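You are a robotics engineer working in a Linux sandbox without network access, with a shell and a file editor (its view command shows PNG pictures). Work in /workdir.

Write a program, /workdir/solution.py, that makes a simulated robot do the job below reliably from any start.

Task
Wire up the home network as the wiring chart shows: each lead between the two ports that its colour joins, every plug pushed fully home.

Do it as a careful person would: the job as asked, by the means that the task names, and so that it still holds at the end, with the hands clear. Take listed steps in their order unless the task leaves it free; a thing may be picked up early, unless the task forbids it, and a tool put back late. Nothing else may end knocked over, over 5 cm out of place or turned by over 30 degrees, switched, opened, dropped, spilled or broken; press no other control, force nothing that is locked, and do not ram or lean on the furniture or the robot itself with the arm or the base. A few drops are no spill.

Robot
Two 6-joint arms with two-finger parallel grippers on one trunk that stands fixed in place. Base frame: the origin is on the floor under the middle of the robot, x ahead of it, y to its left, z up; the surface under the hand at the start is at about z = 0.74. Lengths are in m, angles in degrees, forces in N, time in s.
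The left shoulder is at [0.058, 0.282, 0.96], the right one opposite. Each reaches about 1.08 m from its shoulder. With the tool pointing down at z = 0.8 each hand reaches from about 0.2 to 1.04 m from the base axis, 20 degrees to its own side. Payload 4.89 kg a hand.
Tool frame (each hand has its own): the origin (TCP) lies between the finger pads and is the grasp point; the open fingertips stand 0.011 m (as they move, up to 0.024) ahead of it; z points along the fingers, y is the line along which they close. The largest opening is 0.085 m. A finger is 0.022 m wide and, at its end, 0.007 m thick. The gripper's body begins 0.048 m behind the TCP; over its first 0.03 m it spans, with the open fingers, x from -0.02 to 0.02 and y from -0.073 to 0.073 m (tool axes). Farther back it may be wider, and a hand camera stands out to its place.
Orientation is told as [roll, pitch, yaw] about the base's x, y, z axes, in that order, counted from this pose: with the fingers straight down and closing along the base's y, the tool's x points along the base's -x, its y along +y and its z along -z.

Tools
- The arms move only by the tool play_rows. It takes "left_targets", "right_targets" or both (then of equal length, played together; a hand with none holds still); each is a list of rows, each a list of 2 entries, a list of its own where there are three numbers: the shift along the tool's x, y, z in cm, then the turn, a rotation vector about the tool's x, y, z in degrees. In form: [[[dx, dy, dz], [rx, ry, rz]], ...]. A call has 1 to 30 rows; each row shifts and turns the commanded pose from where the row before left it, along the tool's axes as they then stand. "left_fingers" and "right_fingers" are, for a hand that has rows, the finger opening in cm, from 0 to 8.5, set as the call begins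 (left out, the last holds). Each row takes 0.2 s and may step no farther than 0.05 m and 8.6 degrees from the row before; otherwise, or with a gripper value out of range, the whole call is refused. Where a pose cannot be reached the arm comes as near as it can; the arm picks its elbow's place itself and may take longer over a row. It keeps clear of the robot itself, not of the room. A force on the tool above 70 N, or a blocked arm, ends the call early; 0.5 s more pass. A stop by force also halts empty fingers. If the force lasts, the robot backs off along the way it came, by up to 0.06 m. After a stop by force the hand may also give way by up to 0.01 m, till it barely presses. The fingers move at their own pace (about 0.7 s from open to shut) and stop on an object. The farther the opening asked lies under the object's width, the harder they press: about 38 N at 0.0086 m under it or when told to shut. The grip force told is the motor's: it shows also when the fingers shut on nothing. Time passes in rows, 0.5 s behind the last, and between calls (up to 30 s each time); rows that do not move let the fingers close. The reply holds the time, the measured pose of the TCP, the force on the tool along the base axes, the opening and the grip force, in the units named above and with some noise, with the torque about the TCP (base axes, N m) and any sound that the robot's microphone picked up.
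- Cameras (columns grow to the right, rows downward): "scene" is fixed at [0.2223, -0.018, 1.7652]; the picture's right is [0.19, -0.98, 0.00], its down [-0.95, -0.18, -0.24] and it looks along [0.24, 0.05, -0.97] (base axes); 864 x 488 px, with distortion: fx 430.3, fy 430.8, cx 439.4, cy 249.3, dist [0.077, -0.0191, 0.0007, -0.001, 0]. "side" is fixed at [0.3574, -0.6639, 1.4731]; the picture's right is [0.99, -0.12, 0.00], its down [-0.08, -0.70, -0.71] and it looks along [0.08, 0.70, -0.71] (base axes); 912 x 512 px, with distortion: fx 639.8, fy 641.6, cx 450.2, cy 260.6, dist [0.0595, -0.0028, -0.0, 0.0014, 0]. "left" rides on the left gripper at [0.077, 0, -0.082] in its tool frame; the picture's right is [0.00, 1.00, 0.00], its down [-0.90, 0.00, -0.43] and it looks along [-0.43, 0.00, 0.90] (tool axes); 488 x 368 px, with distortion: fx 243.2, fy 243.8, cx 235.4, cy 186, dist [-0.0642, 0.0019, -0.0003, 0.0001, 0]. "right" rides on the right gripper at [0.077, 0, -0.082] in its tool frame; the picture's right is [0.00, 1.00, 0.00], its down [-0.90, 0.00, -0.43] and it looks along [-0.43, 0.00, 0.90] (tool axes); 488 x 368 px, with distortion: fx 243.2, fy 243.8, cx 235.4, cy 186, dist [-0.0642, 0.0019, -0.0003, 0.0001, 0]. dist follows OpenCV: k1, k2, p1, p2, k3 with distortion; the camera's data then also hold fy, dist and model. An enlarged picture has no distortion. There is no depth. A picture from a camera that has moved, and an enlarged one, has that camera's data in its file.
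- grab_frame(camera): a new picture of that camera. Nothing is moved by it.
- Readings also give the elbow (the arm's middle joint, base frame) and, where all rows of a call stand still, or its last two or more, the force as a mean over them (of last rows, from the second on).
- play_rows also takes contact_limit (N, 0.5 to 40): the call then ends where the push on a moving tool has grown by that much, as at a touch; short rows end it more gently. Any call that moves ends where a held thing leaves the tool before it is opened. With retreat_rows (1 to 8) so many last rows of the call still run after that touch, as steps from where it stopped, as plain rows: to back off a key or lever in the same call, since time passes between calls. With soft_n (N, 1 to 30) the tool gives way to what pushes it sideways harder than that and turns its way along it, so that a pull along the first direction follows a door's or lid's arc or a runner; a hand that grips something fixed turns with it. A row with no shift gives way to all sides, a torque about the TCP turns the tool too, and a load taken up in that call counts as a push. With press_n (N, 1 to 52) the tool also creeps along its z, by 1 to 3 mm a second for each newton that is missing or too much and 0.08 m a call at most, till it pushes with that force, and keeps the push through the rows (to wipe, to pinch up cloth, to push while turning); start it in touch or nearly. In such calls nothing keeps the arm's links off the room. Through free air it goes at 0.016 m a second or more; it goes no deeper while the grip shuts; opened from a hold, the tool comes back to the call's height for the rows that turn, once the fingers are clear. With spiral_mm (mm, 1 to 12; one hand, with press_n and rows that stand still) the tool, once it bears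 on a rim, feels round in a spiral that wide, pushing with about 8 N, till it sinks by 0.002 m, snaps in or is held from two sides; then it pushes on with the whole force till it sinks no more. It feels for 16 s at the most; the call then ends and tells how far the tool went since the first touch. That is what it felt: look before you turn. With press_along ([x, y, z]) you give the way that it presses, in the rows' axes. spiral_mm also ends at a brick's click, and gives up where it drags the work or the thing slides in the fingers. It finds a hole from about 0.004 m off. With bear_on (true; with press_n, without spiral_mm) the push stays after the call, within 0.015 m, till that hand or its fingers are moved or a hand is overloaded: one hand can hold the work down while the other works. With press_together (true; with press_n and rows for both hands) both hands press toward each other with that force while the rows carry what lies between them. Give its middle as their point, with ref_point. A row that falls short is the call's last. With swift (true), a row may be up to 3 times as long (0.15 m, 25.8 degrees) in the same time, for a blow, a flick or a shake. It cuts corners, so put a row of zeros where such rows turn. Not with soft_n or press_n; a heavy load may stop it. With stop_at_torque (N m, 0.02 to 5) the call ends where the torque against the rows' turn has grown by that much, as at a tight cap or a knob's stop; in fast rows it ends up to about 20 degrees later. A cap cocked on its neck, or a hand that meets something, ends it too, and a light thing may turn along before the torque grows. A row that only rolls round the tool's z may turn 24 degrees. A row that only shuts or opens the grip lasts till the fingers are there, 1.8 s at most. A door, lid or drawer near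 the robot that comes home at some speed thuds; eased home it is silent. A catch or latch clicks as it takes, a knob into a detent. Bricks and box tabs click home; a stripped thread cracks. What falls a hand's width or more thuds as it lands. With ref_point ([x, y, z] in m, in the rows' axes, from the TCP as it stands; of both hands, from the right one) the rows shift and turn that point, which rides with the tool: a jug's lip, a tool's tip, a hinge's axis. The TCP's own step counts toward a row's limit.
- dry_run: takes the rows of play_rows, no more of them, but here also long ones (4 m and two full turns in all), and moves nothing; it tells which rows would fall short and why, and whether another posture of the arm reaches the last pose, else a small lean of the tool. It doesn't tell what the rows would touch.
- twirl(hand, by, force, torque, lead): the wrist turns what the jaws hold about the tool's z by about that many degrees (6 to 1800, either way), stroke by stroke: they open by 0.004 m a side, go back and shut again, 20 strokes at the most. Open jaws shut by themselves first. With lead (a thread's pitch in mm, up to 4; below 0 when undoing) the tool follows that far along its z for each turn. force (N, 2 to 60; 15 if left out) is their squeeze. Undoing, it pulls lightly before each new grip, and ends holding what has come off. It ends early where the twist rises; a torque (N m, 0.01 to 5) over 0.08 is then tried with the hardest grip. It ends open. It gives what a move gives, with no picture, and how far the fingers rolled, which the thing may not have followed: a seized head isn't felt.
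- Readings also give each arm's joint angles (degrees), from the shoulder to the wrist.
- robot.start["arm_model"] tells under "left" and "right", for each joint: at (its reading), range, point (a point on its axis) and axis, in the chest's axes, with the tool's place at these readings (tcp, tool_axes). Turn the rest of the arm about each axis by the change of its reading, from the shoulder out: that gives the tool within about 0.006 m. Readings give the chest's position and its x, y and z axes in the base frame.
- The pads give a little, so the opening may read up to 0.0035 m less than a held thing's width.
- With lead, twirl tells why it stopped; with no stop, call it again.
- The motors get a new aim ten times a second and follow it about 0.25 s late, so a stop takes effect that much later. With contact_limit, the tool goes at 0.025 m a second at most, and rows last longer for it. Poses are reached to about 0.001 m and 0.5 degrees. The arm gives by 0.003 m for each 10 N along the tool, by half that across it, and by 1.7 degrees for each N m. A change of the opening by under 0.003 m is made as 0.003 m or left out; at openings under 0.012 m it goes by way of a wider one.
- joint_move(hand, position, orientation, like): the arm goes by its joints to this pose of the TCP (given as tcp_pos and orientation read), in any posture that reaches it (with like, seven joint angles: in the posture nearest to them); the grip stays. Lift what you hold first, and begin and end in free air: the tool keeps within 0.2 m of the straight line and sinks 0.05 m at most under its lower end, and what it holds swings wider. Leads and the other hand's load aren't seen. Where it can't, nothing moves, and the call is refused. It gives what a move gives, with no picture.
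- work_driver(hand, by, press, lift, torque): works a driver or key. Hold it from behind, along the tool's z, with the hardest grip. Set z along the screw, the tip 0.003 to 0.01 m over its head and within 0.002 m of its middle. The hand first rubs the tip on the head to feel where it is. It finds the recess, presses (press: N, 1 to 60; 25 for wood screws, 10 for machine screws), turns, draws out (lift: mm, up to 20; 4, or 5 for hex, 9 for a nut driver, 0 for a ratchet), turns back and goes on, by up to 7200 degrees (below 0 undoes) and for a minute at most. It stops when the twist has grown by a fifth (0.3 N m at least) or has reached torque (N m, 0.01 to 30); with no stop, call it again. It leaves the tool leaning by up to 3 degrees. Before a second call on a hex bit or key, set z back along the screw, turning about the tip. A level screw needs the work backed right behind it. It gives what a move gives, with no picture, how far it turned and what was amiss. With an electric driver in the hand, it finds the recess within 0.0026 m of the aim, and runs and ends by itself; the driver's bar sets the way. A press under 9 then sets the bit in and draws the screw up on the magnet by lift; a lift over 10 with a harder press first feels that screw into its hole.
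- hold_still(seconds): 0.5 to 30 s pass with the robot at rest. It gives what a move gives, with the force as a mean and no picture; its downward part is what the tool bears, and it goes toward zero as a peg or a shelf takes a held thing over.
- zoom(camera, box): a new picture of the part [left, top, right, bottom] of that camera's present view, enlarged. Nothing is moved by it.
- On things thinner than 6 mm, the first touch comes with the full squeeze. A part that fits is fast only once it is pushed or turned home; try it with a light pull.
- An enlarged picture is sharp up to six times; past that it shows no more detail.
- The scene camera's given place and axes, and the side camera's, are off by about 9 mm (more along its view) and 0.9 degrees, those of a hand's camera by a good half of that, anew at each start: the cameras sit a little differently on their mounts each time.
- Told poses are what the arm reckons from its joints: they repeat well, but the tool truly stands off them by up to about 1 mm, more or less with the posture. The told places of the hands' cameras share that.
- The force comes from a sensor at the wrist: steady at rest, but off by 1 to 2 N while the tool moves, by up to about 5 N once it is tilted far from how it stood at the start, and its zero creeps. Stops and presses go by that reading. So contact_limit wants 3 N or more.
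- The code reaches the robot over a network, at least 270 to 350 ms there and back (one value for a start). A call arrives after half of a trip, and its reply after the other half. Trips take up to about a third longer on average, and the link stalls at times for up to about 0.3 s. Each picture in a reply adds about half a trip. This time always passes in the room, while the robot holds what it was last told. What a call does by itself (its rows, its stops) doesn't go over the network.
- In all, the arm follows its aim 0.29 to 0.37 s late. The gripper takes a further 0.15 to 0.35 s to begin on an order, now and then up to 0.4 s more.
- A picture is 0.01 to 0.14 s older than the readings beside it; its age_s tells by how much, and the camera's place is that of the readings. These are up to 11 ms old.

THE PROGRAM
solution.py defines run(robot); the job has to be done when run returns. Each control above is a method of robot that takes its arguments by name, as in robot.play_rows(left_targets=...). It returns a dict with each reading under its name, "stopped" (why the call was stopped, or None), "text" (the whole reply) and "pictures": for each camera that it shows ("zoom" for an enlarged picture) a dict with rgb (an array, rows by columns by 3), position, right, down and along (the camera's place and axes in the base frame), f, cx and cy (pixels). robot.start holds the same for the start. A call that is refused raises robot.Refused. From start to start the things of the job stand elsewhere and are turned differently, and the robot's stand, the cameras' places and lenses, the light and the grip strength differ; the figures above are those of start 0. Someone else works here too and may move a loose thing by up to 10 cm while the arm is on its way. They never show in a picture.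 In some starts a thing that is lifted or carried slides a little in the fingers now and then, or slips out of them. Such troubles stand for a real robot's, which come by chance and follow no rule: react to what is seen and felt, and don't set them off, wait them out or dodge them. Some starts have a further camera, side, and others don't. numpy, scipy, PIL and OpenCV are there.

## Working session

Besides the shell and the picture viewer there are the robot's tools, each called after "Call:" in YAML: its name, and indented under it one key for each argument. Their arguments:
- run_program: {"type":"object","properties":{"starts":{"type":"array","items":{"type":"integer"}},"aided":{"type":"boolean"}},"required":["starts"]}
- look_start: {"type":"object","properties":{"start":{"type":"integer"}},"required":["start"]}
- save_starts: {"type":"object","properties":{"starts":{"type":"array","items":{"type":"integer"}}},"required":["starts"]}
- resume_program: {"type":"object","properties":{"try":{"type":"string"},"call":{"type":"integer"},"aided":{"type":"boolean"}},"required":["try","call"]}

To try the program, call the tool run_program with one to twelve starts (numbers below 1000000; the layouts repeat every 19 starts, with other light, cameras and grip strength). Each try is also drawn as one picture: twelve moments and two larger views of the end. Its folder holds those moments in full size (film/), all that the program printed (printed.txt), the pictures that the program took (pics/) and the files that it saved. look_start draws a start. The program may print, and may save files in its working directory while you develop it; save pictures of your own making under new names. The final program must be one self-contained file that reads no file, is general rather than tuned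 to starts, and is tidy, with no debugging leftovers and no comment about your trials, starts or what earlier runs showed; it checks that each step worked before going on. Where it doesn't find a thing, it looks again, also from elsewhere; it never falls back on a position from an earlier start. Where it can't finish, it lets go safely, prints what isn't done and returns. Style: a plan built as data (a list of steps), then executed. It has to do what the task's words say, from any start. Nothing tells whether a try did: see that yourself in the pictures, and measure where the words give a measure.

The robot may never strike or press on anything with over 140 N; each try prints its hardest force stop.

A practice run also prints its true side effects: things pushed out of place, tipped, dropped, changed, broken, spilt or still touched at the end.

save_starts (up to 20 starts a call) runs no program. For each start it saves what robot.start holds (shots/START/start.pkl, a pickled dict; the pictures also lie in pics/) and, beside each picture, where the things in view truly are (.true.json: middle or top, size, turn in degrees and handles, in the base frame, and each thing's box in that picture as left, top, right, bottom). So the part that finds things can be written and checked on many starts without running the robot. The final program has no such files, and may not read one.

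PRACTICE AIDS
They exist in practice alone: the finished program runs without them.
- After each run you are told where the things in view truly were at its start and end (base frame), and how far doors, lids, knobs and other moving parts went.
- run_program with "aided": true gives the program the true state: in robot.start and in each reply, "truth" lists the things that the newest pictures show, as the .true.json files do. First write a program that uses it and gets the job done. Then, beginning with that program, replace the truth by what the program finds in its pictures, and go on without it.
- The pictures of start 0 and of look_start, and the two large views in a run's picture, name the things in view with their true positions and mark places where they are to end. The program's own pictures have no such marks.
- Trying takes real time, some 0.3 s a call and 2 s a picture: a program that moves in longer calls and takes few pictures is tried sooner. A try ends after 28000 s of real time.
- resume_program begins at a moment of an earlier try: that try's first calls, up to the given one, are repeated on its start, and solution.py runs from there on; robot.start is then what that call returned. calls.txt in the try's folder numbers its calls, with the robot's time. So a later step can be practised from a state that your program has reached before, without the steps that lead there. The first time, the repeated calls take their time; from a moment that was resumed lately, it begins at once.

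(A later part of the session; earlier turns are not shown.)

View /workdir/runs/013_start5/room.png

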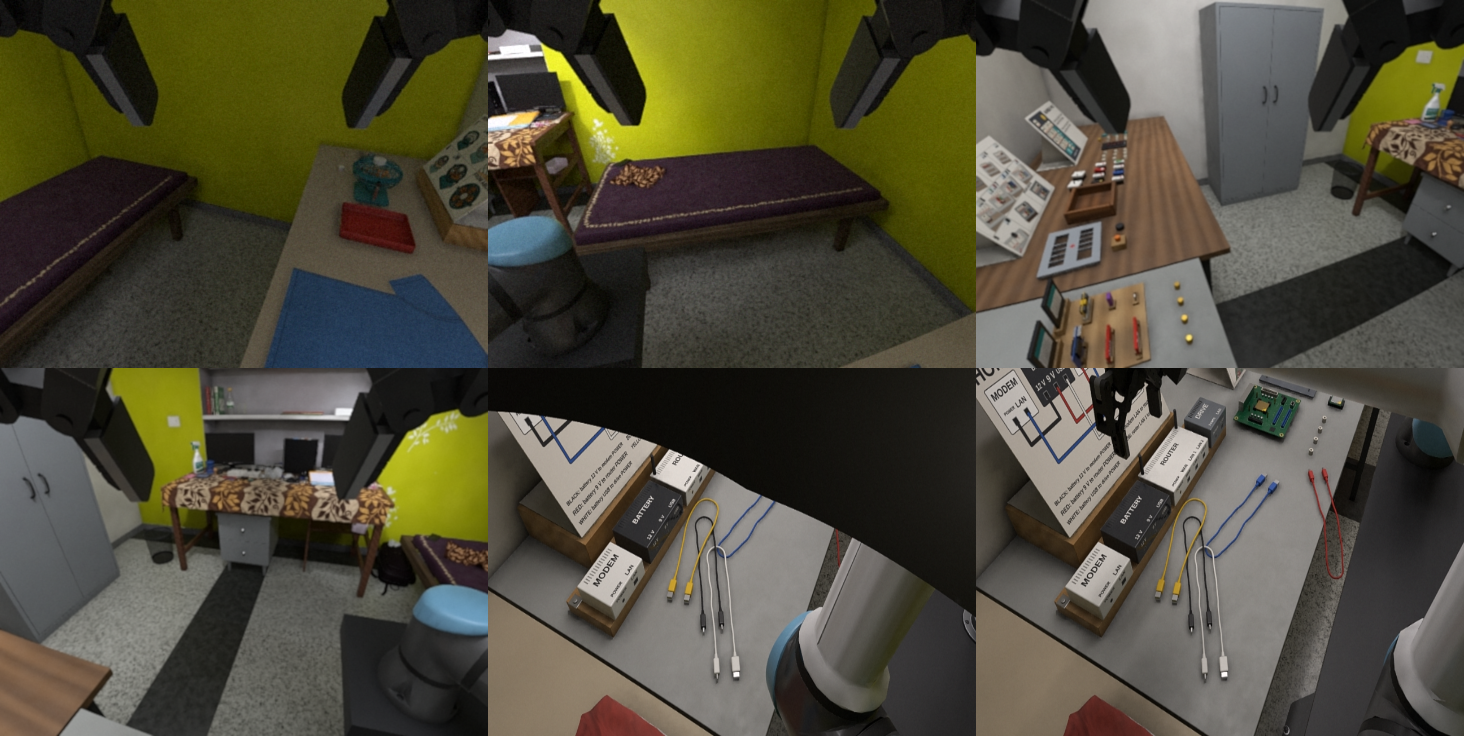

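```bash
cd /workdir; wc -l src/*.py dev/*.py; cat src/10_head.py src/20_robot.py
```

```text
    58 src/10_head.py
   188 src/20_robot.py
   148 src/30_rack.py
   254 src/40_plugs.py
   338 src/50_hand.py
   257 src/60_job.py
    60 dev/ba0.py
    74 dev/base.py
    21 dev/brief.py
     8 dev/ed.py
   110 dev/hooks.py
    46 dev/lib.py
     1 dev/misaim.py
     9 dev/mont.py
    14 dev/show.py
  1354 dev/solution_012.py
     3 dev/stack.py
    14 dev/t2.py
    17 dev/t_exam.py
     9 dev/t_hand.py
    10 dev/t_port.py
    39 dev/t_rack.py
    14 dev/t_table.py
  3046 total
"""Wire up the home network: five leads, ten plugs, as the wiring chart shows.

The hands find the row of devices, calibrate their cameras on its ports, and then work
through a plan of one step per port: find the plug, pick it up, push it home, check it.
Lengths are in m, angles in degrees and forces in N.
"""
import math
from contextlib import suppress
from dataclasses import dataclass, field, replace

import cv2
import numpy as np
from scipy.optimize import least_squares
from scipy.spatial.transform import Rotation

# ---------------------------------------------------------------- the job and its parts

CHART = {
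    "black": ("battery 12 V", "modem POWER"),
    "red": ("battery 9 V", "router POWER"),
    "white": ("battery USB", "drive POWER"),
    "blue": ("modem LAN", "router WAN"),
    "yellow": ("router LAN 1", "drive LAN"),
}

# Each device: its left and right end along the row, its height and depth, its grey value.
DEVICES = {
    "modem": (0.2985, 0.191, 0.071, 0.076, 0.9),
    "battery": (0.169, 0.021, 0.077, 0.086, 0.12),
    "router": (0.0035, -0.184, 0.071, 0.086, 0.9),
    "drive": (-0.2015, -0.3005, 0.080, 0.076, 0.35),
}

# Each port: its place along the row and the kind of plug that it takes.
PORTS = {
    "modem POWER": (0.2674, "barrel"),
    "modem LAN": (0.2234, "lan"),
    "battery 12 V": (0.1403, "barrel"),
    "battery 9 V": (0.0953, "barrel"),
    "battery USB": (0.0501, "usb"),
    "router POWER": (-0.0246, "barrel"),
    "router WAN": (-0.0679, "lan"),
    "router LAN 1": (-0.1118, "lan"),
    "router LAN 2": (-0.1548, "lan"),
    "drive POWER": (-0.2296, "barrel"),
    "drive LAN": (-0.2718, "lan"),
}
PORT_HEIGHT = 0.046
PORT_MARKS = {"barrel": (0.0073, 0.0073), "lan": (0.0137, 0.0100), "usb": (0.0143, 0.0068)}
TABLE_Z = 0.74

# Each kind of plug: the length, width and height of its body and of its metal tip.
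BODY_LENGTH = 0.0265
BODIES = {"barrel": (BODY_LENGTH, 0.012, 0.012), "lan": (BODY_LENGTH, 0.015, 0.013), "usb": (BODY_LENGTH, 0.017, 0.010)}
TIPS = {"barrel": (0.010, 0.0055, 0.0055), "lan": (0.012, 0.0117, 0.008), "usb": (0.009, 0.012, 0.0045)}
ROUNDING = 0.003
BOOT_RADII = (0.0039, 0.0026)
BOOT_LENGTH = 0.010

# ---------------------------------------------------------------- arms and cameras

TOOL_DOWN = np.diag([-1.0, 1.0, -1.0])
CAMERA_AT = np.array([0.077, 0.0, -0.082])
CAMERA_TILT = 25.5
CAMERA_AXES = Rotation.from_euler("y", -CAMERA_TILT, degrees=True).as_matrix() @ np.array(
    [[0.0, -1.0, 0.0], [1.0, 0.0, 0.0], [0.0, 0.0, 1.0]])
UP = np.array([0.0, 0.0, 1.0])
STILL = [[0.0, 0.0, 0.0], [0.0, 0.0, 0.0]]


class Setback(Exception):
    """An action did not work; the step may be tried again."""


def turned(angles):
    """The rotation matrix of [roll, pitch, yaw]."""
    return Rotation.from_euler("xyz", angles, degrees=True).as_matrix()


def heading(yaw):
    return np.array([math.cos(math.radians(yaw)), math.sin(math.radians(yaw)), 0.0])


def wrapped(angle):
    return (angle + 180.0) % 360.0 - 180.0


@dataclass
class Shot:
    """A picture without distortion, and the camera that took it."""
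    rgb: np.ndarray
    origin: np.ndarray
    axes: np.ndarray
    focal: float
    centre: np.ndarray

    def remounted(self, mount):
        """The same picture with the camera shifted and turned on its mount."""
        return replace(self, origin=self.origin + self.axes @ mount[:3],
                       axes=self.axes @ Rotation.from_rotvec(mount[3:]).as_matrix())

    def project(self, points):
        local = (points - self.origin) @ self.axes
        return self.centre + self.focal * local[..., :2] / np.maximum(local[..., 2:], 1e-3)

    def holds(self, pixels, margin=1.0):
        size = np.array(self.rgb.shape[1::-1])
        return np.all((pixels > margin) & (pixels < size - 1 - margin), axis=-1)

    def sample(self, grid):
        """The colours at a grid of points, and which of them are in view."""
        pixels = self.project(grid).astype(np.float32)
        return cv2.remap(self.rgb, pixels, None, cv2.INTER_LINEAR, borderMode=cv2.BORDER_REPLICATE), self.holds(pixels)


class Hand:
    """One arm: its readings, the pose that it was last told, and its camera."""

    def __init__(self, robot, side):
        self.robot, self.side = robot, side
        self.sign = 1.0 if side == "left" else -1.0
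        self.base = np.array(robot.start["arm_model"][side]["point"][0][:2])
        self.shoulder_z = robot.start["chest position"][2]
        self.lens = robot.start["pictures"][side]
        self.mount, self.rack, self.white = np.zeros(6), None, np.ones(3)
        self.angles = np.zeros(3)
        self.read(robot.start)
        self.rest()

    def read(self, reply):
        self.pos = np.array(reply[self.side + "_tcp_pos"])
        self.angles = self.angles + wrapped(np.array(reply[self.side + "_orientation"]) - self.angles)
        self.force = np.array(reply[self.side + "_ft_force"])
        self.width = reply[self.side + "_gripper_width"]
        self.squeeze = reply[self.side + "_finger_force"]
        self.heard = str(reply.get("heard", ""))
        self.stopped = reply["stopped"]

    def rest(self):
        """Take the measured pose as the commanded one, as the robot does after a stop."""
        self.aim, self.aim_angles = self.pos.copy(), self.angles.copy()

    @property
    def axes(self):
        return turned(self.angles) @ TOOL_DOWN

    def play(self, rows, fingers=None, **options):
        options[self.side + "_targets"] = rows
        if fingers is not None:
            options[self.side + "_fingers"] = 100.0 * fingers
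        try:
            reply = self.robot.play_rows(**options)
        except self.robot.Refused as refusal:
            self.rest()
            raise Setback(f"a move was refused: {refusal}") from refusal
        self.angles = self.aim_angles.copy()
        self.read(reply)
        if self.stopped or "out of reach" in reply["text"]:
            self.stopped = self.stopped or "out of reach"
            self.rest()
        return not self.stopped

    def go(self, pos, angles=None, fingers=None, step=0.04, settle=0, **options):
        """Move in a straight line; tell whether the move ran to its end."""
        start = np.r_[self.aim, self.aim_angles]
        change = np.r_[pos, self.aim_angles if angles is None else angles] - start
        count = max(1, math.ceil(max(np.linalg.norm(change[:3]) / step, np.abs(change[3:]).sum() / 8.0) - 1e-6))
        poses = start + np.outer(np.minimum(np.arange(count + settle + 1) / count, 1.0), change)
        frames = turned(poses[:, 3:]) @ TOOL_DOWN
        rows = [[(100.0 * frames[i].T @ (poses[i + 1, :3] - poses[i, :3])).tolist(),
                 Rotation.from_matrix(frames[i].T @ frames[i + 1]).as_rotvec(degrees=True).tolist()]
                for i in range(count + settle)]
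        chunk = min(30, math.ceil(150.0 * count / max(abs(change[5]), 1.0)))
        for first in range(0, len(rows), chunk):
            last = min(first + chunk, len(rows))
            self.aim, self.aim_angles = poses[last, :3], poses[last, 3:]
            if not self.play(rows[first:last], fingers, **options):
                return False
        return True

    def travel(self, pos, angles, **options):
        """Move like go, but round the space that is too near to the shoulder."""
        middle, turn = (self.aim + pos) / 2, (self.aim_angles + angles) / 2
        outward = np.r_[middle[:2] - self.base, 0.0]
        if np.linalg.norm(outward) < 0.4 and self.slack(middle, turn) < 0.015:
            if not self.go(middle + 0.06 * outward / np.linalg.norm(outward), turn, **options):
                return False
        return self.go(pos, angles, **options)

    def shift(self, by, **options):
        return self.go(self.aim + by, **options)

    def trim(self, pos, angles, lead):
        """Step on by lead towards a pose, taking out what the measured pose is off to the sides."""
        miss = pos - self.pos
        along = lead / np.linalg.norm(lead)
        lean = np.asarray(angles) - self.angles
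        self.go(self.aim + miss - 0.3 * (miss - (miss @ along) * along), self.aim_angles + 0.5 * lean * (np.abs(lean) > 0.3), step=0.002)

    def grip(self, opening):
        self.play([STILL] * 4, opening)
        return self.width

    def arm_heading(self, wrist):
        offset = np.asarray(wrist)[:2] - self.base
        aside = math.asin(min(1.0, 0.134 / np.linalg.norm(offset)))
        return math.degrees(math.atan2(offset[1], offset[0]) + self.sign * aside)

    def slack(self, pos, angles):
        """How far the wrist is from its range's ends and the other shoulder; below 0 a pose is out of reach."""
        along = -turned(angles)[:, 2]
        wrist = pos - 0.242 * along
        facing = self.arm_heading(wrist)
        link = np.cross(along, heading(facing + 90.0))
        joint = wrist - 0.1 * link / np.linalg.norm(link)
        span = math.hypot((joint[:2] - self.base) @ heading(facing)[:2], joint[2] - self.shoulder_z)
        apart = np.linalg.norm(wrist[:2] - self.base * [1.0, -1.0])
        return min(span - 0.17, 0.79 - span, 0.01 * (168.0 - abs(angles[2] - facing)), max(0.25 * (apart - 0.2), 0.006))

    def yaw_for(self, pos, yaw):
        """The tool's yaw that is nearest to this one within the wrist's range."""
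        facing = self.arm_heading(pos)
        return facing + float(np.clip(wrapped(yaw - facing), -165.0, 165.0))

    def look(self, target, zoom):
        """An enlarged picture around a point."""
        lens = self.lens
        local = (self.axes @ CAMERA_AXES).T @ (target - self.pos - self.axes @ CAMERA_AT) - self.mount[:3]
        slope = local[:2] / local[2]
        middle = np.array([lens["cx"], lens["cy"]]) + lens["f"] * slope * (1.0 + lens["dist"][0] * min(slope @ slope, 1.5))
        size = np.array(lens["rgb"].shape[1::-1], float)
        half = size / (2.0 * zoom)
        middle = np.clip(middle, half, size - half)
        box = [int(round(value)) for value in (*(middle - half), *(middle + half))]
        picture = self.robot.zoom(camera=self.side, box=box)["pictures"]["zoom"]
        axes = Rotation.from_matrix(np.array([picture["right"], picture["down"], picture["along"]]).T).as_matrix()
        shot = Shot(picture["rgb"].astype(np.float32), np.array(picture["position"]), axes,
                    picture["f"], np.array([picture["cx"], picture["cy"]]))
        return shot.remounted(self.mount)


def view_pose(target, distance, tilt, yaw, pitch=None):
    """The tool pose from which the camera sees a point, tilted from the vertical by so much."""
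    angles = np.array([0.0, CAMERA_TILT - tilt if pitch is None else pitch, yaw])
    sight = math.sin(math.radians(tilt)) * heading(yaw) - math.cos(math.radians(tilt)) * UP
    return target - distance * sight - turned(angles) @ TOOL_DOWN @ CAMERA_AT, angles
```

```bash
cd /workdir; cat src/30_rack.py src/40_plugs.py
```

```text
# ---------------------------------------------------------------- the row of devices


@dataclass
class Rack:
    """The row of devices. Its frame: x into their fronts, y along them, z up from the table."""
    origin: np.ndarray
    yaw: float
    offsets: dict = field(default_factory=dict)

    def world(self, points):
        return self.origin + np.asarray(points) @ turned([0.0, 0.0, self.yaw]).T

    def local(self, points):
        return (np.asarray(points) - self.origin) @ turned([0.0, 0.0, self.yaw])

    def port(self, name):
        return self.world([0.0, PORTS[name][0] + self.offsets.get(name, 0.0), PORT_HEIGHT])


def plane_grid(corner, down, across, shape):
    """The points of a picture of that shape laid on a plane."""
    rows, columns = np.indices(shape)
    return corner + rows[..., None] * down + columns[..., None] * across


def mosaic(shots, grid):
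    """Lay pictures on a grid of points; each point takes the one that has it nearest its middle."""
    image, best = np.zeros(grid.shape, np.float32), np.full(grid.shape[:2], np.inf)
    for shot in shots:
        colours, seen = shot.sample(grid)
        size = np.array(shot.rgb.shape[1::-1])
        cost = np.where(seen, np.abs(shot.project(grid) / size - 0.5).max(axis=-1), np.inf)
        image[cost < best] = colours[cost < best]
        best = np.minimum(best, cost)
    return image, np.isfinite(best)


def find_rack(shots):
    """Find the light and dark tops of the four devices in pictures from above."""
    cell, top = 0.003, TABLE_Z + 0.074
    along = 0.32 - cell * np.arange(214)
    depth = 0.095 - cell * np.arange(37)
    pattern = np.full((len(depth), len(along)), 0.4, np.float32)
    for left, right, _, deep, grey in DEVICES.values():
        pattern[np.ix_((depth > 0) & (depth < deep), (along < left) & (along > right))] = grey
    best = (0.0, None)
    for yaw in np.arange(-24.0, 24.1, 1.0):
        frame = Rack(np.array([0.65, 0.0, top]), yaw)
        grid = frame.world(plane_grid(np.array([0.35, 0.65, 0.0]), np.array([-cell, 0, 0]), np.array([0, -cell, 0]), (230, 434)))
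        image, seen = mosaic(shots, grid)
        grey = image.min(axis=-1)
        grey[~seen] = np.median(grey[seen])
        _, score, _, (column, row) = cv2.minMaxLoc(cv2.matchTemplate(grey, pattern, cv2.TM_CCOEFF_NORMED))
        if score > best[0]:
            origin = grid[row, column] - depth[0] * heading(yaw) - along[0] * heading(yaw + 90.0)
            best = (score, Rack(np.array([origin[0], origin[1], TABLE_Z]), yaw))
    return best[1] if best[0] > 0.55 else None


def port_pattern(name, cell):
    """How a port looks from the front: a dark hole with a grey rim on its device's face."""
    kind = PORTS[name][1]
    wide, high = PORT_MARKS[kind]
    half = np.ceil((np.array([high, wide]) / 2 + 0.0022) / cell).astype(int)
    z, y = (np.indices(2 * half + 1) - half[:, None, None]) * cell
    out = np.hypot(y, z) - wide / 2 if kind == "barrel" else np.maximum(np.abs(y) - wide / 2, np.abs(z) - high / 2)
    face = DEVICES[name.split()[0]][4]
    pattern = np.interp(out, [-0.0005, -0.0002, 0.0002, 0.0005], [0.11, 0.5, 0.5, face])
    return cv2.GaussianBlur(pattern.astype(np.float32), (0, 0), 0.0003 / cell)


def peak(scores):
    """The best score of a map, and its place between the cells as (row, column) from the middle."""
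    row, column = np.unravel_index(np.argmax(scores), scores.shape)
    if not (0 < row < scores.shape[0] - 1 and 0 < column < scores.shape[1] - 1):
        return 0.0, np.zeros(2)
    place = []
    for index, (a, b, c) in ((row, scores[row - 1:row + 2, column]), (column, scores[row, column - 1:column + 2])):
        place.append(index + 0.5 * (a - c) / min(a - 2 * b + c, -1e-9))
    return scores[row, column], np.array(place) - (np.array(scores.shape) - 1) / 2


def port_scores(shot, rack, name, middle, reach, cell):
    """How well the port's pattern fits around a point of the face; None if that is out of view."""
    pattern = port_pattern(name, cell)
    shape = np.array(pattern.shape) + 2 * round(reach / cell)
    down, across = -cell * UP, -cell * heading(rack.yaw + 90.0)
    grid = plane_grid(middle - (shape[0] - 1) / 2 * down - (shape[1] - 1) / 2 * across, down, across, shape)
    colours, seen = shot.sample(grid)
    if seen.mean() < 0.9:
        return None
    return cv2.matchTemplate(colours.min(axis=-1), pattern, cv2.TM_CCOEFF_NORMED)


def locate_port(shot, rack, name, middle, reach=0.003):
    """The point of the face at which the picture shows the port, or None."""
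    cell = 0.00025
    scores = port_scores(shot, rack, name, middle, reach, cell)
    score, (row, column) = (0.0, (0, 0)) if scores is None else peak(scores)
    return middle - cell * (row * UP + column * heading(rack.yaw + 90.0)) if score > 0.6 else None


def sight_ports(shot, rack, reach):
    """The pixel of each port that a picture shows: first all ports together, then each alone."""
    cell = 0.0005
    maps = [port_scores(shot, rack, name, rack.port(name), reach, cell) for name in PORTS]
    maps = [cv2.dilate(scores, np.ones((3, 5))) + scores for scores in maps if scores is not None]
    if len(maps) < 2:
        return {}
    _, (row, column) = peak(sum(maps))
    shift = -cell * (row * UP + column * heading(rack.yaw + 90.0))
    places = {name: locate_port(shot, rack, name, rack.port(name) + shift) for name in PORTS}
    return {name: shot.project(place) for name, place in places.items() if place is not None}


def calibrate(shots, rack):
    """Solve for the camera's mount and the ports' places from pictures at several angles.

    Gives the mount, the rack and the number of sightings that agree, within 0.5 mm, on them.
    """
    names = list(PORTS)

    def unpack(values):
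        return values[:6], Rack(values[6:9], math.degrees(values[9]), dict(zip(names, values[10:])))

    def misses(values, sightings):
        mount, frame = unpack(values)
        result = []
        for shot, pixels in zip(shots, sightings):
            if pixels:
                shot = shot.remounted(mount)
                points = np.array([frame.port(name) for name in pixels])
                scale = np.linalg.norm(points - shot.origin, axis=1, keepdims=True) / shot.focal
                result.append((shot.project(points) - np.array(list(pixels.values()))) * scale)
        return np.concatenate(result) if result else np.zeros((0, 2))

    def cost(values, sightings):
        return np.r_[misses(values, sightings).ravel(), 0.02 * values[:6], 0.1 * values[10:]] * 1000.0

    values = np.r_[np.zeros(6), rack.origin, math.radians(rack.yaw), np.zeros(len(names))]
    for reach, tolerance in ((0.018, 2.0), (0.005, 0.4), (0.003, 0.3)):
        mount, frame = unpack(values)
        sightings = [sight_ports(shot.remounted(mount), frame, reach) for shot in shots]
        for loss in ("soft_l1", "cauchy"):
            values = least_squares(cost, values, args=(sightings,), loss=loss, f_scale=tolerance, x_scale=0.001, max_nfev=40).x
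    return (*unpack(values), int((np.linalg.norm(misses(values, sightings), axis=1) < 0.0005).sum()))

# ---------------------------------------------------------------- plugs in pictures


@dataclass
class Plug:
    """A plug: pos is the middle of its body's front end, and its x axis points to its tip."""
    colour: str
    kind: str
    pos: np.ndarray
    angles: np.ndarray
    score: float = 0.0
    strands: np.ndarray = None

    def world(self, points):
        return self.pos + np.asarray(points) @ turned(self.angles).T

    @property
    def middle(self):
        return self.world([-BODY_LENGTH / 2, 0.0, 0.0])

    @property
    def on_side(self):
        return abs(self.angles[0]) > 45.0

    @property
    def section(self):
        """Its width and height as it lies."""
        _, wide, high = BODIES[self.kind]
        return (high, wide) if self.on_side else (wide, high)


def kinds_of(colour):
    return sorted({PORTS[name][1] for name in CHART[colour]})


def ramp(values, low, high):
    return np.clip((values - low) / (high - low), 0.0, 1.0).astype(np.float32)


def tints(rgb, white):
    """Log brightness and how red, yellow and blue each pixel is, against a neutral colour."""
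    red, green, blue = np.moveaxis(np.log((rgb + 3.0 * white) / white), -1, 0)
    warm, sunny = red - green, green - blue
    return (red + green + blue) / 3, {"red": warm - 0.6 * np.abs(sunny),
                                      "yellow": sunny - 2.0 * np.abs(warm - 0.18),
                                      "blue": -1.5 * sunny - 0.5 * np.abs(warm + 0.28)}


def likeness(rgb, white, cell):
    """For each lead's colour, how like it each pixel of a view from above is, from 0 to 1."""
    light, hues = tints(cv2.GaussianBlur(rgb, (0, 0), 0.6), white)
    size = np.maximum(np.round(np.array(light.shape[::-1]) * cell / 0.002).astype(int), 2)
    coarse = np.clip(cv2.resize(light, tuple(size), interpolation=cv2.INTER_AREA) * 45.0, 0, 255).astype(np.uint8)
    lift = light - cv2.resize(cv2.medianBlur(coarse, 25), light.shape[::-1]) / 45.0
    maps = {"red": ramp(hues["red"], 0.2, 0.5), "yellow": ramp(hues["yellow"], 0.3, 0.7), "blue": ramp(hues["blue"], 0.2, 0.45)}
    plain = 1.0 - ramp(np.maximum.reduce(list(hues.values())), 0.15, 0.35)
    return {**maps, "black": plain * ramp(-lift, 0.2, 0.45), "white": plain * ramp(lift, 0.08, 0.28)}


def table_top(rgb, seen, skipped, white, cell):
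    """Where a view from above shows the table: all but wide patches that are coloured, dark, rough or unseen."""
    red, green, blue = np.moveaxis(np.log((cv2.GaussianBlur(rgb, (0, 0), 0.001 / cell) + 3.0 * white) / white), -1, 0)
    ripple = cv2.GaussianBlur(np.abs(green - cv2.GaussianBlur(green, (0, 0), 0.002 / cell)), (0, 0), 0.003 / cell)
    other = ((np.hypot(red - green, green - blue) > 0.12) | (green < np.median(green) - 0.6)
             | (ripple > max(0.012, 1.8 * np.percentile(ripple[seen], 30))))
    small, large = (np.ones((2 * round(size / cell / 2) + 1,) * 2, np.uint8) for size in (0.008, 0.075))
    other = cv2.morphologyEx(((other & ~skipped) | ~seen).astype(np.uint8), cv2.MORPH_CLOSE, small)
    return seen & (cv2.morphologyEx(other, cv2.MORPH_OPEN, large) == 0)


def stencil(kind, wide, yaw, cell):
    """Weights that add up to 1 over a lone plug of that width, with its middle at the centre."""
    half = round(0.044 / cell)
    x, y = (half - np.indices((2 * half + 1,) * 2)) * cell
    cosine, sine, _ = heading(yaw)
    along, aside = x * cosine + y * sine, np.abs(y * cosine - x * sine)
    end = BODY_LENGTH / 2

    def band(back, front, inner, outer):
        edges = np.minimum.reduce([along - back, front - along, aside - inner, outer - aside])
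        weights = ramp(edges, -cell / 2, cell / 2)
        return weights / weights.sum()

    return (0.45 * band(-end + 0.001, end - 0.001, -1.0, wide / 2 - 0.001)
            + 0.25 * band(-end + 0.002, end - 0.002, wide / 2 - 0.003, wide / 2 - 0.0007)
            + 0.17 * band(-end - BOOT_LENGTH, -end, -1.0, 0.0025)
            + 0.13 * band(-end - 0.022, -end - BOOT_LENGTH, -1.0, 0.0016)
            - 0.45 * band(-end, end, wide / 2 + 0.0015, wide / 2 + 0.0045)
            - 0.25 * band(-end - 0.010, -end - 0.002, 0.0048, wide / 2 + 0.002)
            - 0.12 * band(end + 0.002, end + 0.009, -1.0, wide / 2 + 0.001)
            - 0.12 * band(end + 0.016, end + 0.026, -1.0, 0.003))


def match_plugs(colour, like, grid, yaw, allowed, turns=36):
    """The plugs of a colour in a view from above whose top points along yaw, the best first."""
    cell = float(np.linalg.norm(grid[0, 0] - grid[0, 1]))
    poses = [(kind, turn) for kind in kinds_of(colour) for turn in np.arange(turns) * 360.0 / turns]
    scores, which = np.zeros(like.shape, np.float32), np.zeros(like.shape, int)
    for index, (kind, turn) in enumerate(poses):
        fits = cv2.filter2D(like, -1, stencil(kind, BODIES[kind][1], turn, cell), borderType=cv2.BORDER_CONSTANT)
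        which[fits > scores] = index
        scores = np.maximum(scores, fits)
    scores[~allowed] = 0.0
    plugs = []
    while len(plugs) < 5 and scores.max() > 0.4:
        _, score, _, (column, row) = cv2.minMaxLoc(scores)
        kind, turn = poses[which[row, column]]
        front = grid[row, column] + BODY_LENGTH / 2 * heading(yaw + turn)
        plugs.append(Plug(colour, kind, front, np.array([0.0, 0.0, wrapped(yaw + turn)]), score))
        cv2.circle(scores, (column, row), round(0.013 / cell), 0.0, -1)
    return plugs


def solids(kind):
    """Points on the surface of a plug's body, boot and tip, which are each convex."""
    corners = np.array([[x, y, z] for x in (-1, 1) for y in (-1, 1) for z in (-1, 1)], float)
    octant = np.array([[i, j, 6 - i - j] for i in range(7) for j in range(7 - i)], float)
    octant /= np.linalg.norm(octant, axis=1, keepdims=True)
    half = np.array(BODIES[kind]) / 2
    body = (corners[:, None] * (half - ROUNDING + ROUNDING * octant)).reshape(-1, 3) - [half[0], 0, 0]
    around = np.linspace(0.0, 2 * math.pi, 24, endpoint=False)
    ring = np.c_[np.zeros(24), np.cos(around), np.sin(around)]
    boot = np.r_[BOOT_RADII[0] * ring - [2 * half[0], 0, 0], BOOT_RADII[1] * ring - [2 * half[0] + BOOT_LENGTH, 0, 0]]
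    length, wide, high = TIPS[kind]
    rim = ring * wide / 2 if kind == "barrel" else corners[4:] * [0, wide / 2, high / 2]
    return body, boot, np.r_[rim, rim + [length, 0, 0]]


def outline(plug, shot):
    """Points of the plug's coloured outline in a picture (in its own frame), with their outward normals."""
    parts = solids(plug.kind)
    pixels = [shot.project(plug.world(part)).astype(np.float32) for part in parts]
    orders = [cv2.convexHull(flat, returnPoints=False)[:, 0] for flat in pixels]
    eye = (shot.origin - plug.pos) @ turned(plug.angles)
    points, normals = [], []
    for part, hidden_by in ((0, (1, 2) if eye[0] > 0.0 else (1,)), (1, (0,))):
        loop = np.r_[orders[part], orders[part][0]]
        flat = pixels[part][loop]
        run = np.r_[0.0, np.cumsum(np.linalg.norm(np.diff(flat, axis=0), axis=1))]
        spots = np.arange(0.0, run[-1], 0.0008 * shot.focal / np.linalg.norm(eye))
        side = np.searchsorted(run, spots, side="right") - 1
        share = ((spots - run[side]) / (run[side + 1] - run[side]))[:, None]
        local = parts[part][loop[side]] * (1 - share) + parts[part][loop[side + 1]] * share
        along = (flat[side + 1] - flat[side]) / (run[side + 1] - run[side])[:, None]
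        where = shot.project(plug.world(local))
        keep = shot.holds(where, 6.0)
        for other in hidden_by:
            hull = pixels[other][orders[other]]
            keep &= np.array([cv2.pointPolygonTest(hull, (float(u), float(v)), True) < -2.0 for u, v in where])
        if part == 1:
            keep &= local[:, 0] > -BODY_LENGTH - BOOT_LENGTH + 1e-5
        points.append(local[keep])
        normals.append(np.c_[along[:, 1], -along[:, 0]][keep])
    return np.concatenate(points), np.concatenate(normals)


def contrast(shot, colour, white):
    """A picture in which a plug of that colour is higher than what lies round it."""
    light, hues = tints(cv2.GaussianBlur(shot.rgb, (0, 0), 0.8), white)
    if colour in hues:
        return np.clip(hues[colour], 0.05, 0.8).astype(np.float32)
    return (light if colour == "white" else -light).astype(np.float32)


def edges(plug, shot, image, reach):
    """Where the picture has the edge for each point of the outline, and how strong it is."""
    points, normals = outline(plug, shot)
    pixel = np.linalg.norm(plug.middle - shot.origin) / shot.focal
    start = shot.project(plug.world(points))
    span = max(3, round(reach / pixel))
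    offsets = np.arange(-span - 2, span + 3)
    lines = (start[:, None] + offsets[:, None] * normals[:, None]).astype(np.float32)
    if not len(lines):
        return points, normals, start, np.zeros(0), pixel
    profile = cv2.remap(image, lines, None, cv2.INTER_LINEAR, borderMode=cv2.BORDER_REPLICATE)
    drop = profile[:, :-4] + profile[:, 1:-3] - profile[:, 3:-1] - profile[:, 4:]
    drop = cv2.blur(drop, (1, 3))
    best = np.clip(np.argmax(drop * (1.0 - 0.5 * (offsets[2:-2] / span) ** 2), axis=1), 1, 2 * span - 1)
    a, b, c = (drop[np.arange(len(best)), best + step] for step in (-1, 0, 1))
    found = best - span + np.clip(0.5 * (a - c) / np.minimum(a - 2 * b + c, -1e-6), -0.5, 0.5)
    return points, normals, start + found[:, None] * normals, ramp(b, 0.05, 0.3), pixel


def posed(plug, moves):
    """The front end and angles of a plug shifted (ahead, aside, up) and turned about its middle."""
    angles = plug.angles + moves[..., 3:]
    middle = plug.middle + moves[..., :3] @ turned([0.0, 0.0, plug.angles[2]]).T
    return middle + BODY_LENGTH / 2 * turned(angles)[..., 0], angles


def edge_maps(image, normals):
    """For eight directions, how sharply the picture falls along each; and the nearest one for each normal."""
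    slopes = np.stack([cv2.Sobel(image, cv2.CV_32F, 1, 0), cv2.Sobel(image, cv2.CV_32F, 0, 1)], axis=-1) / 8.0
    size = np.linalg.norm(slopes, axis=-1) + 1e-6
    falls = [-slopes @ heading(45.0 * k)[:2] for k in range(8)]
    which = np.round(np.arctan2(normals[:, 1], normals[:, 0]) / (math.pi / 4)).astype(int) % 8
    return [ramp(fall, 0.015, 0.07) * ramp(fall / size, 0.6, 0.85) for fall in falls], which


def search_poses(plug, shots, images, leeway):
    """Try thousands of poses round a plug's, closing in on that whose outline best lies on edges."""
    random = np.random.default_rng(0)
    outlines = [[part[::2] for part in outline(plug, shot)] for shot in shots]
    maps = [edge_maps(image, normals) for image, (_, normals) in zip(images, outlines)]
    trials = np.r_[np.zeros((1, 6)), random.uniform(-2.2, 2.2, (20000, 6))]
    for blur, kept in ((0.0012, 400), (0.0009, 200), (0.0006, 100), (0.0004, 30), (0.0002, 1)):
        pos, angles = posed(plug, trials * leeway)
        frames, merits = turned(angles).transpose(0, 2, 1), []
        for shot, (points, _), (falls, which) in zip(shots, outlines, maps):
            spread = blur * shot.focal / np.linalg.norm(plug.middle - shot.origin)
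            disc = cv2.getStructuringElement(cv2.MORPH_ELLIPSE, (2 * int(0.8 * spread) + 1,) * 2)
            pixels = shot.project(pos[:, None] + points @ frames).astype(np.float32)
            for k in np.unique(which):
                near = cv2.GaussianBlur(cv2.dilate(falls[k], disc), (0, 0), 0.6 * spread)
                merits.append(cv2.remap(near, pixels[:, which == k], None, cv2.INTER_LINEAR))
        merit = np.concatenate(merits, axis=1).mean(axis=1) - 0.003 * (trials ** 2).sum(axis=1)
        best = trials[np.argsort(-merit)[:kept]]
        scatter = np.minimum(0.8 * blur * np.array([1.0, 1.0, 1.0, 5000.0, 4000.0, 3000.0]) / leeway, 0.7)
        trials = np.r_[best, np.repeat(best, 6000 // kept, axis=0) + scatter * random.normal(size=(6000, 6))]
    return best[0]


def fit_plug(plug, shots, white, leeway):
    """Move a plug's outline onto its edges in the pictures.

    leeway tells how far it may be off ahead, aside and up, and in roll, pitch and yaw.
    The score of the result is the part of the outline that lies on an edge.
    """
    if min(len(outline(plug, shot)[0]) for shot in shots) < 20:
        return replace(plug, score=0.0)
    images, leeway = [contrast(shot, plug.colour, white) for shot in shots], np.asarray(leeway, float)

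    def moved(values):
        pos, angles = posed(plug, values * leeway)
        return replace(plug, pos=pos, angles=angles)

    def misses(values, found):
        trial = moved(values)
        return np.concatenate([((shot.project(trial.world(points)) - targets) * normals).sum(axis=1) * pixel
                               for shot, (points, normals, targets, _, pixel) in zip(shots, found)])

    values = search_poses(plug, shots, images, leeway)
    for reach in (0.0015, 0.001, 0.0007, 0.0005):
        found = [edges(moved(values), shot, image, reach) for shot, image in zip(shots, images)]
        strength = np.concatenate([item[3] for item in found])
        if len(strength) < 20:
            return replace(plug, score=0.0)
        for _ in range(4):
            miss = misses(values, found)
            slopes = np.array([misses(values + 1e-3 * unit, found) - miss for unit in np.eye(6)]).T / 1e-3
            weights = strength / (1.0 + (miss / (0.3 * reach)) ** 2) ** 2 / (0.0004 + 0.5 * reach) ** 2
            values -= np.linalg.solve(slopes.T @ (slopes * weights[:, None]) + np.eye(6), slopes.T @ (weights * miss) + values)
    return replace(moved(values), score=float(np.mean(strength * (np.abs(misses(values, found)) < 0.0003))))
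```

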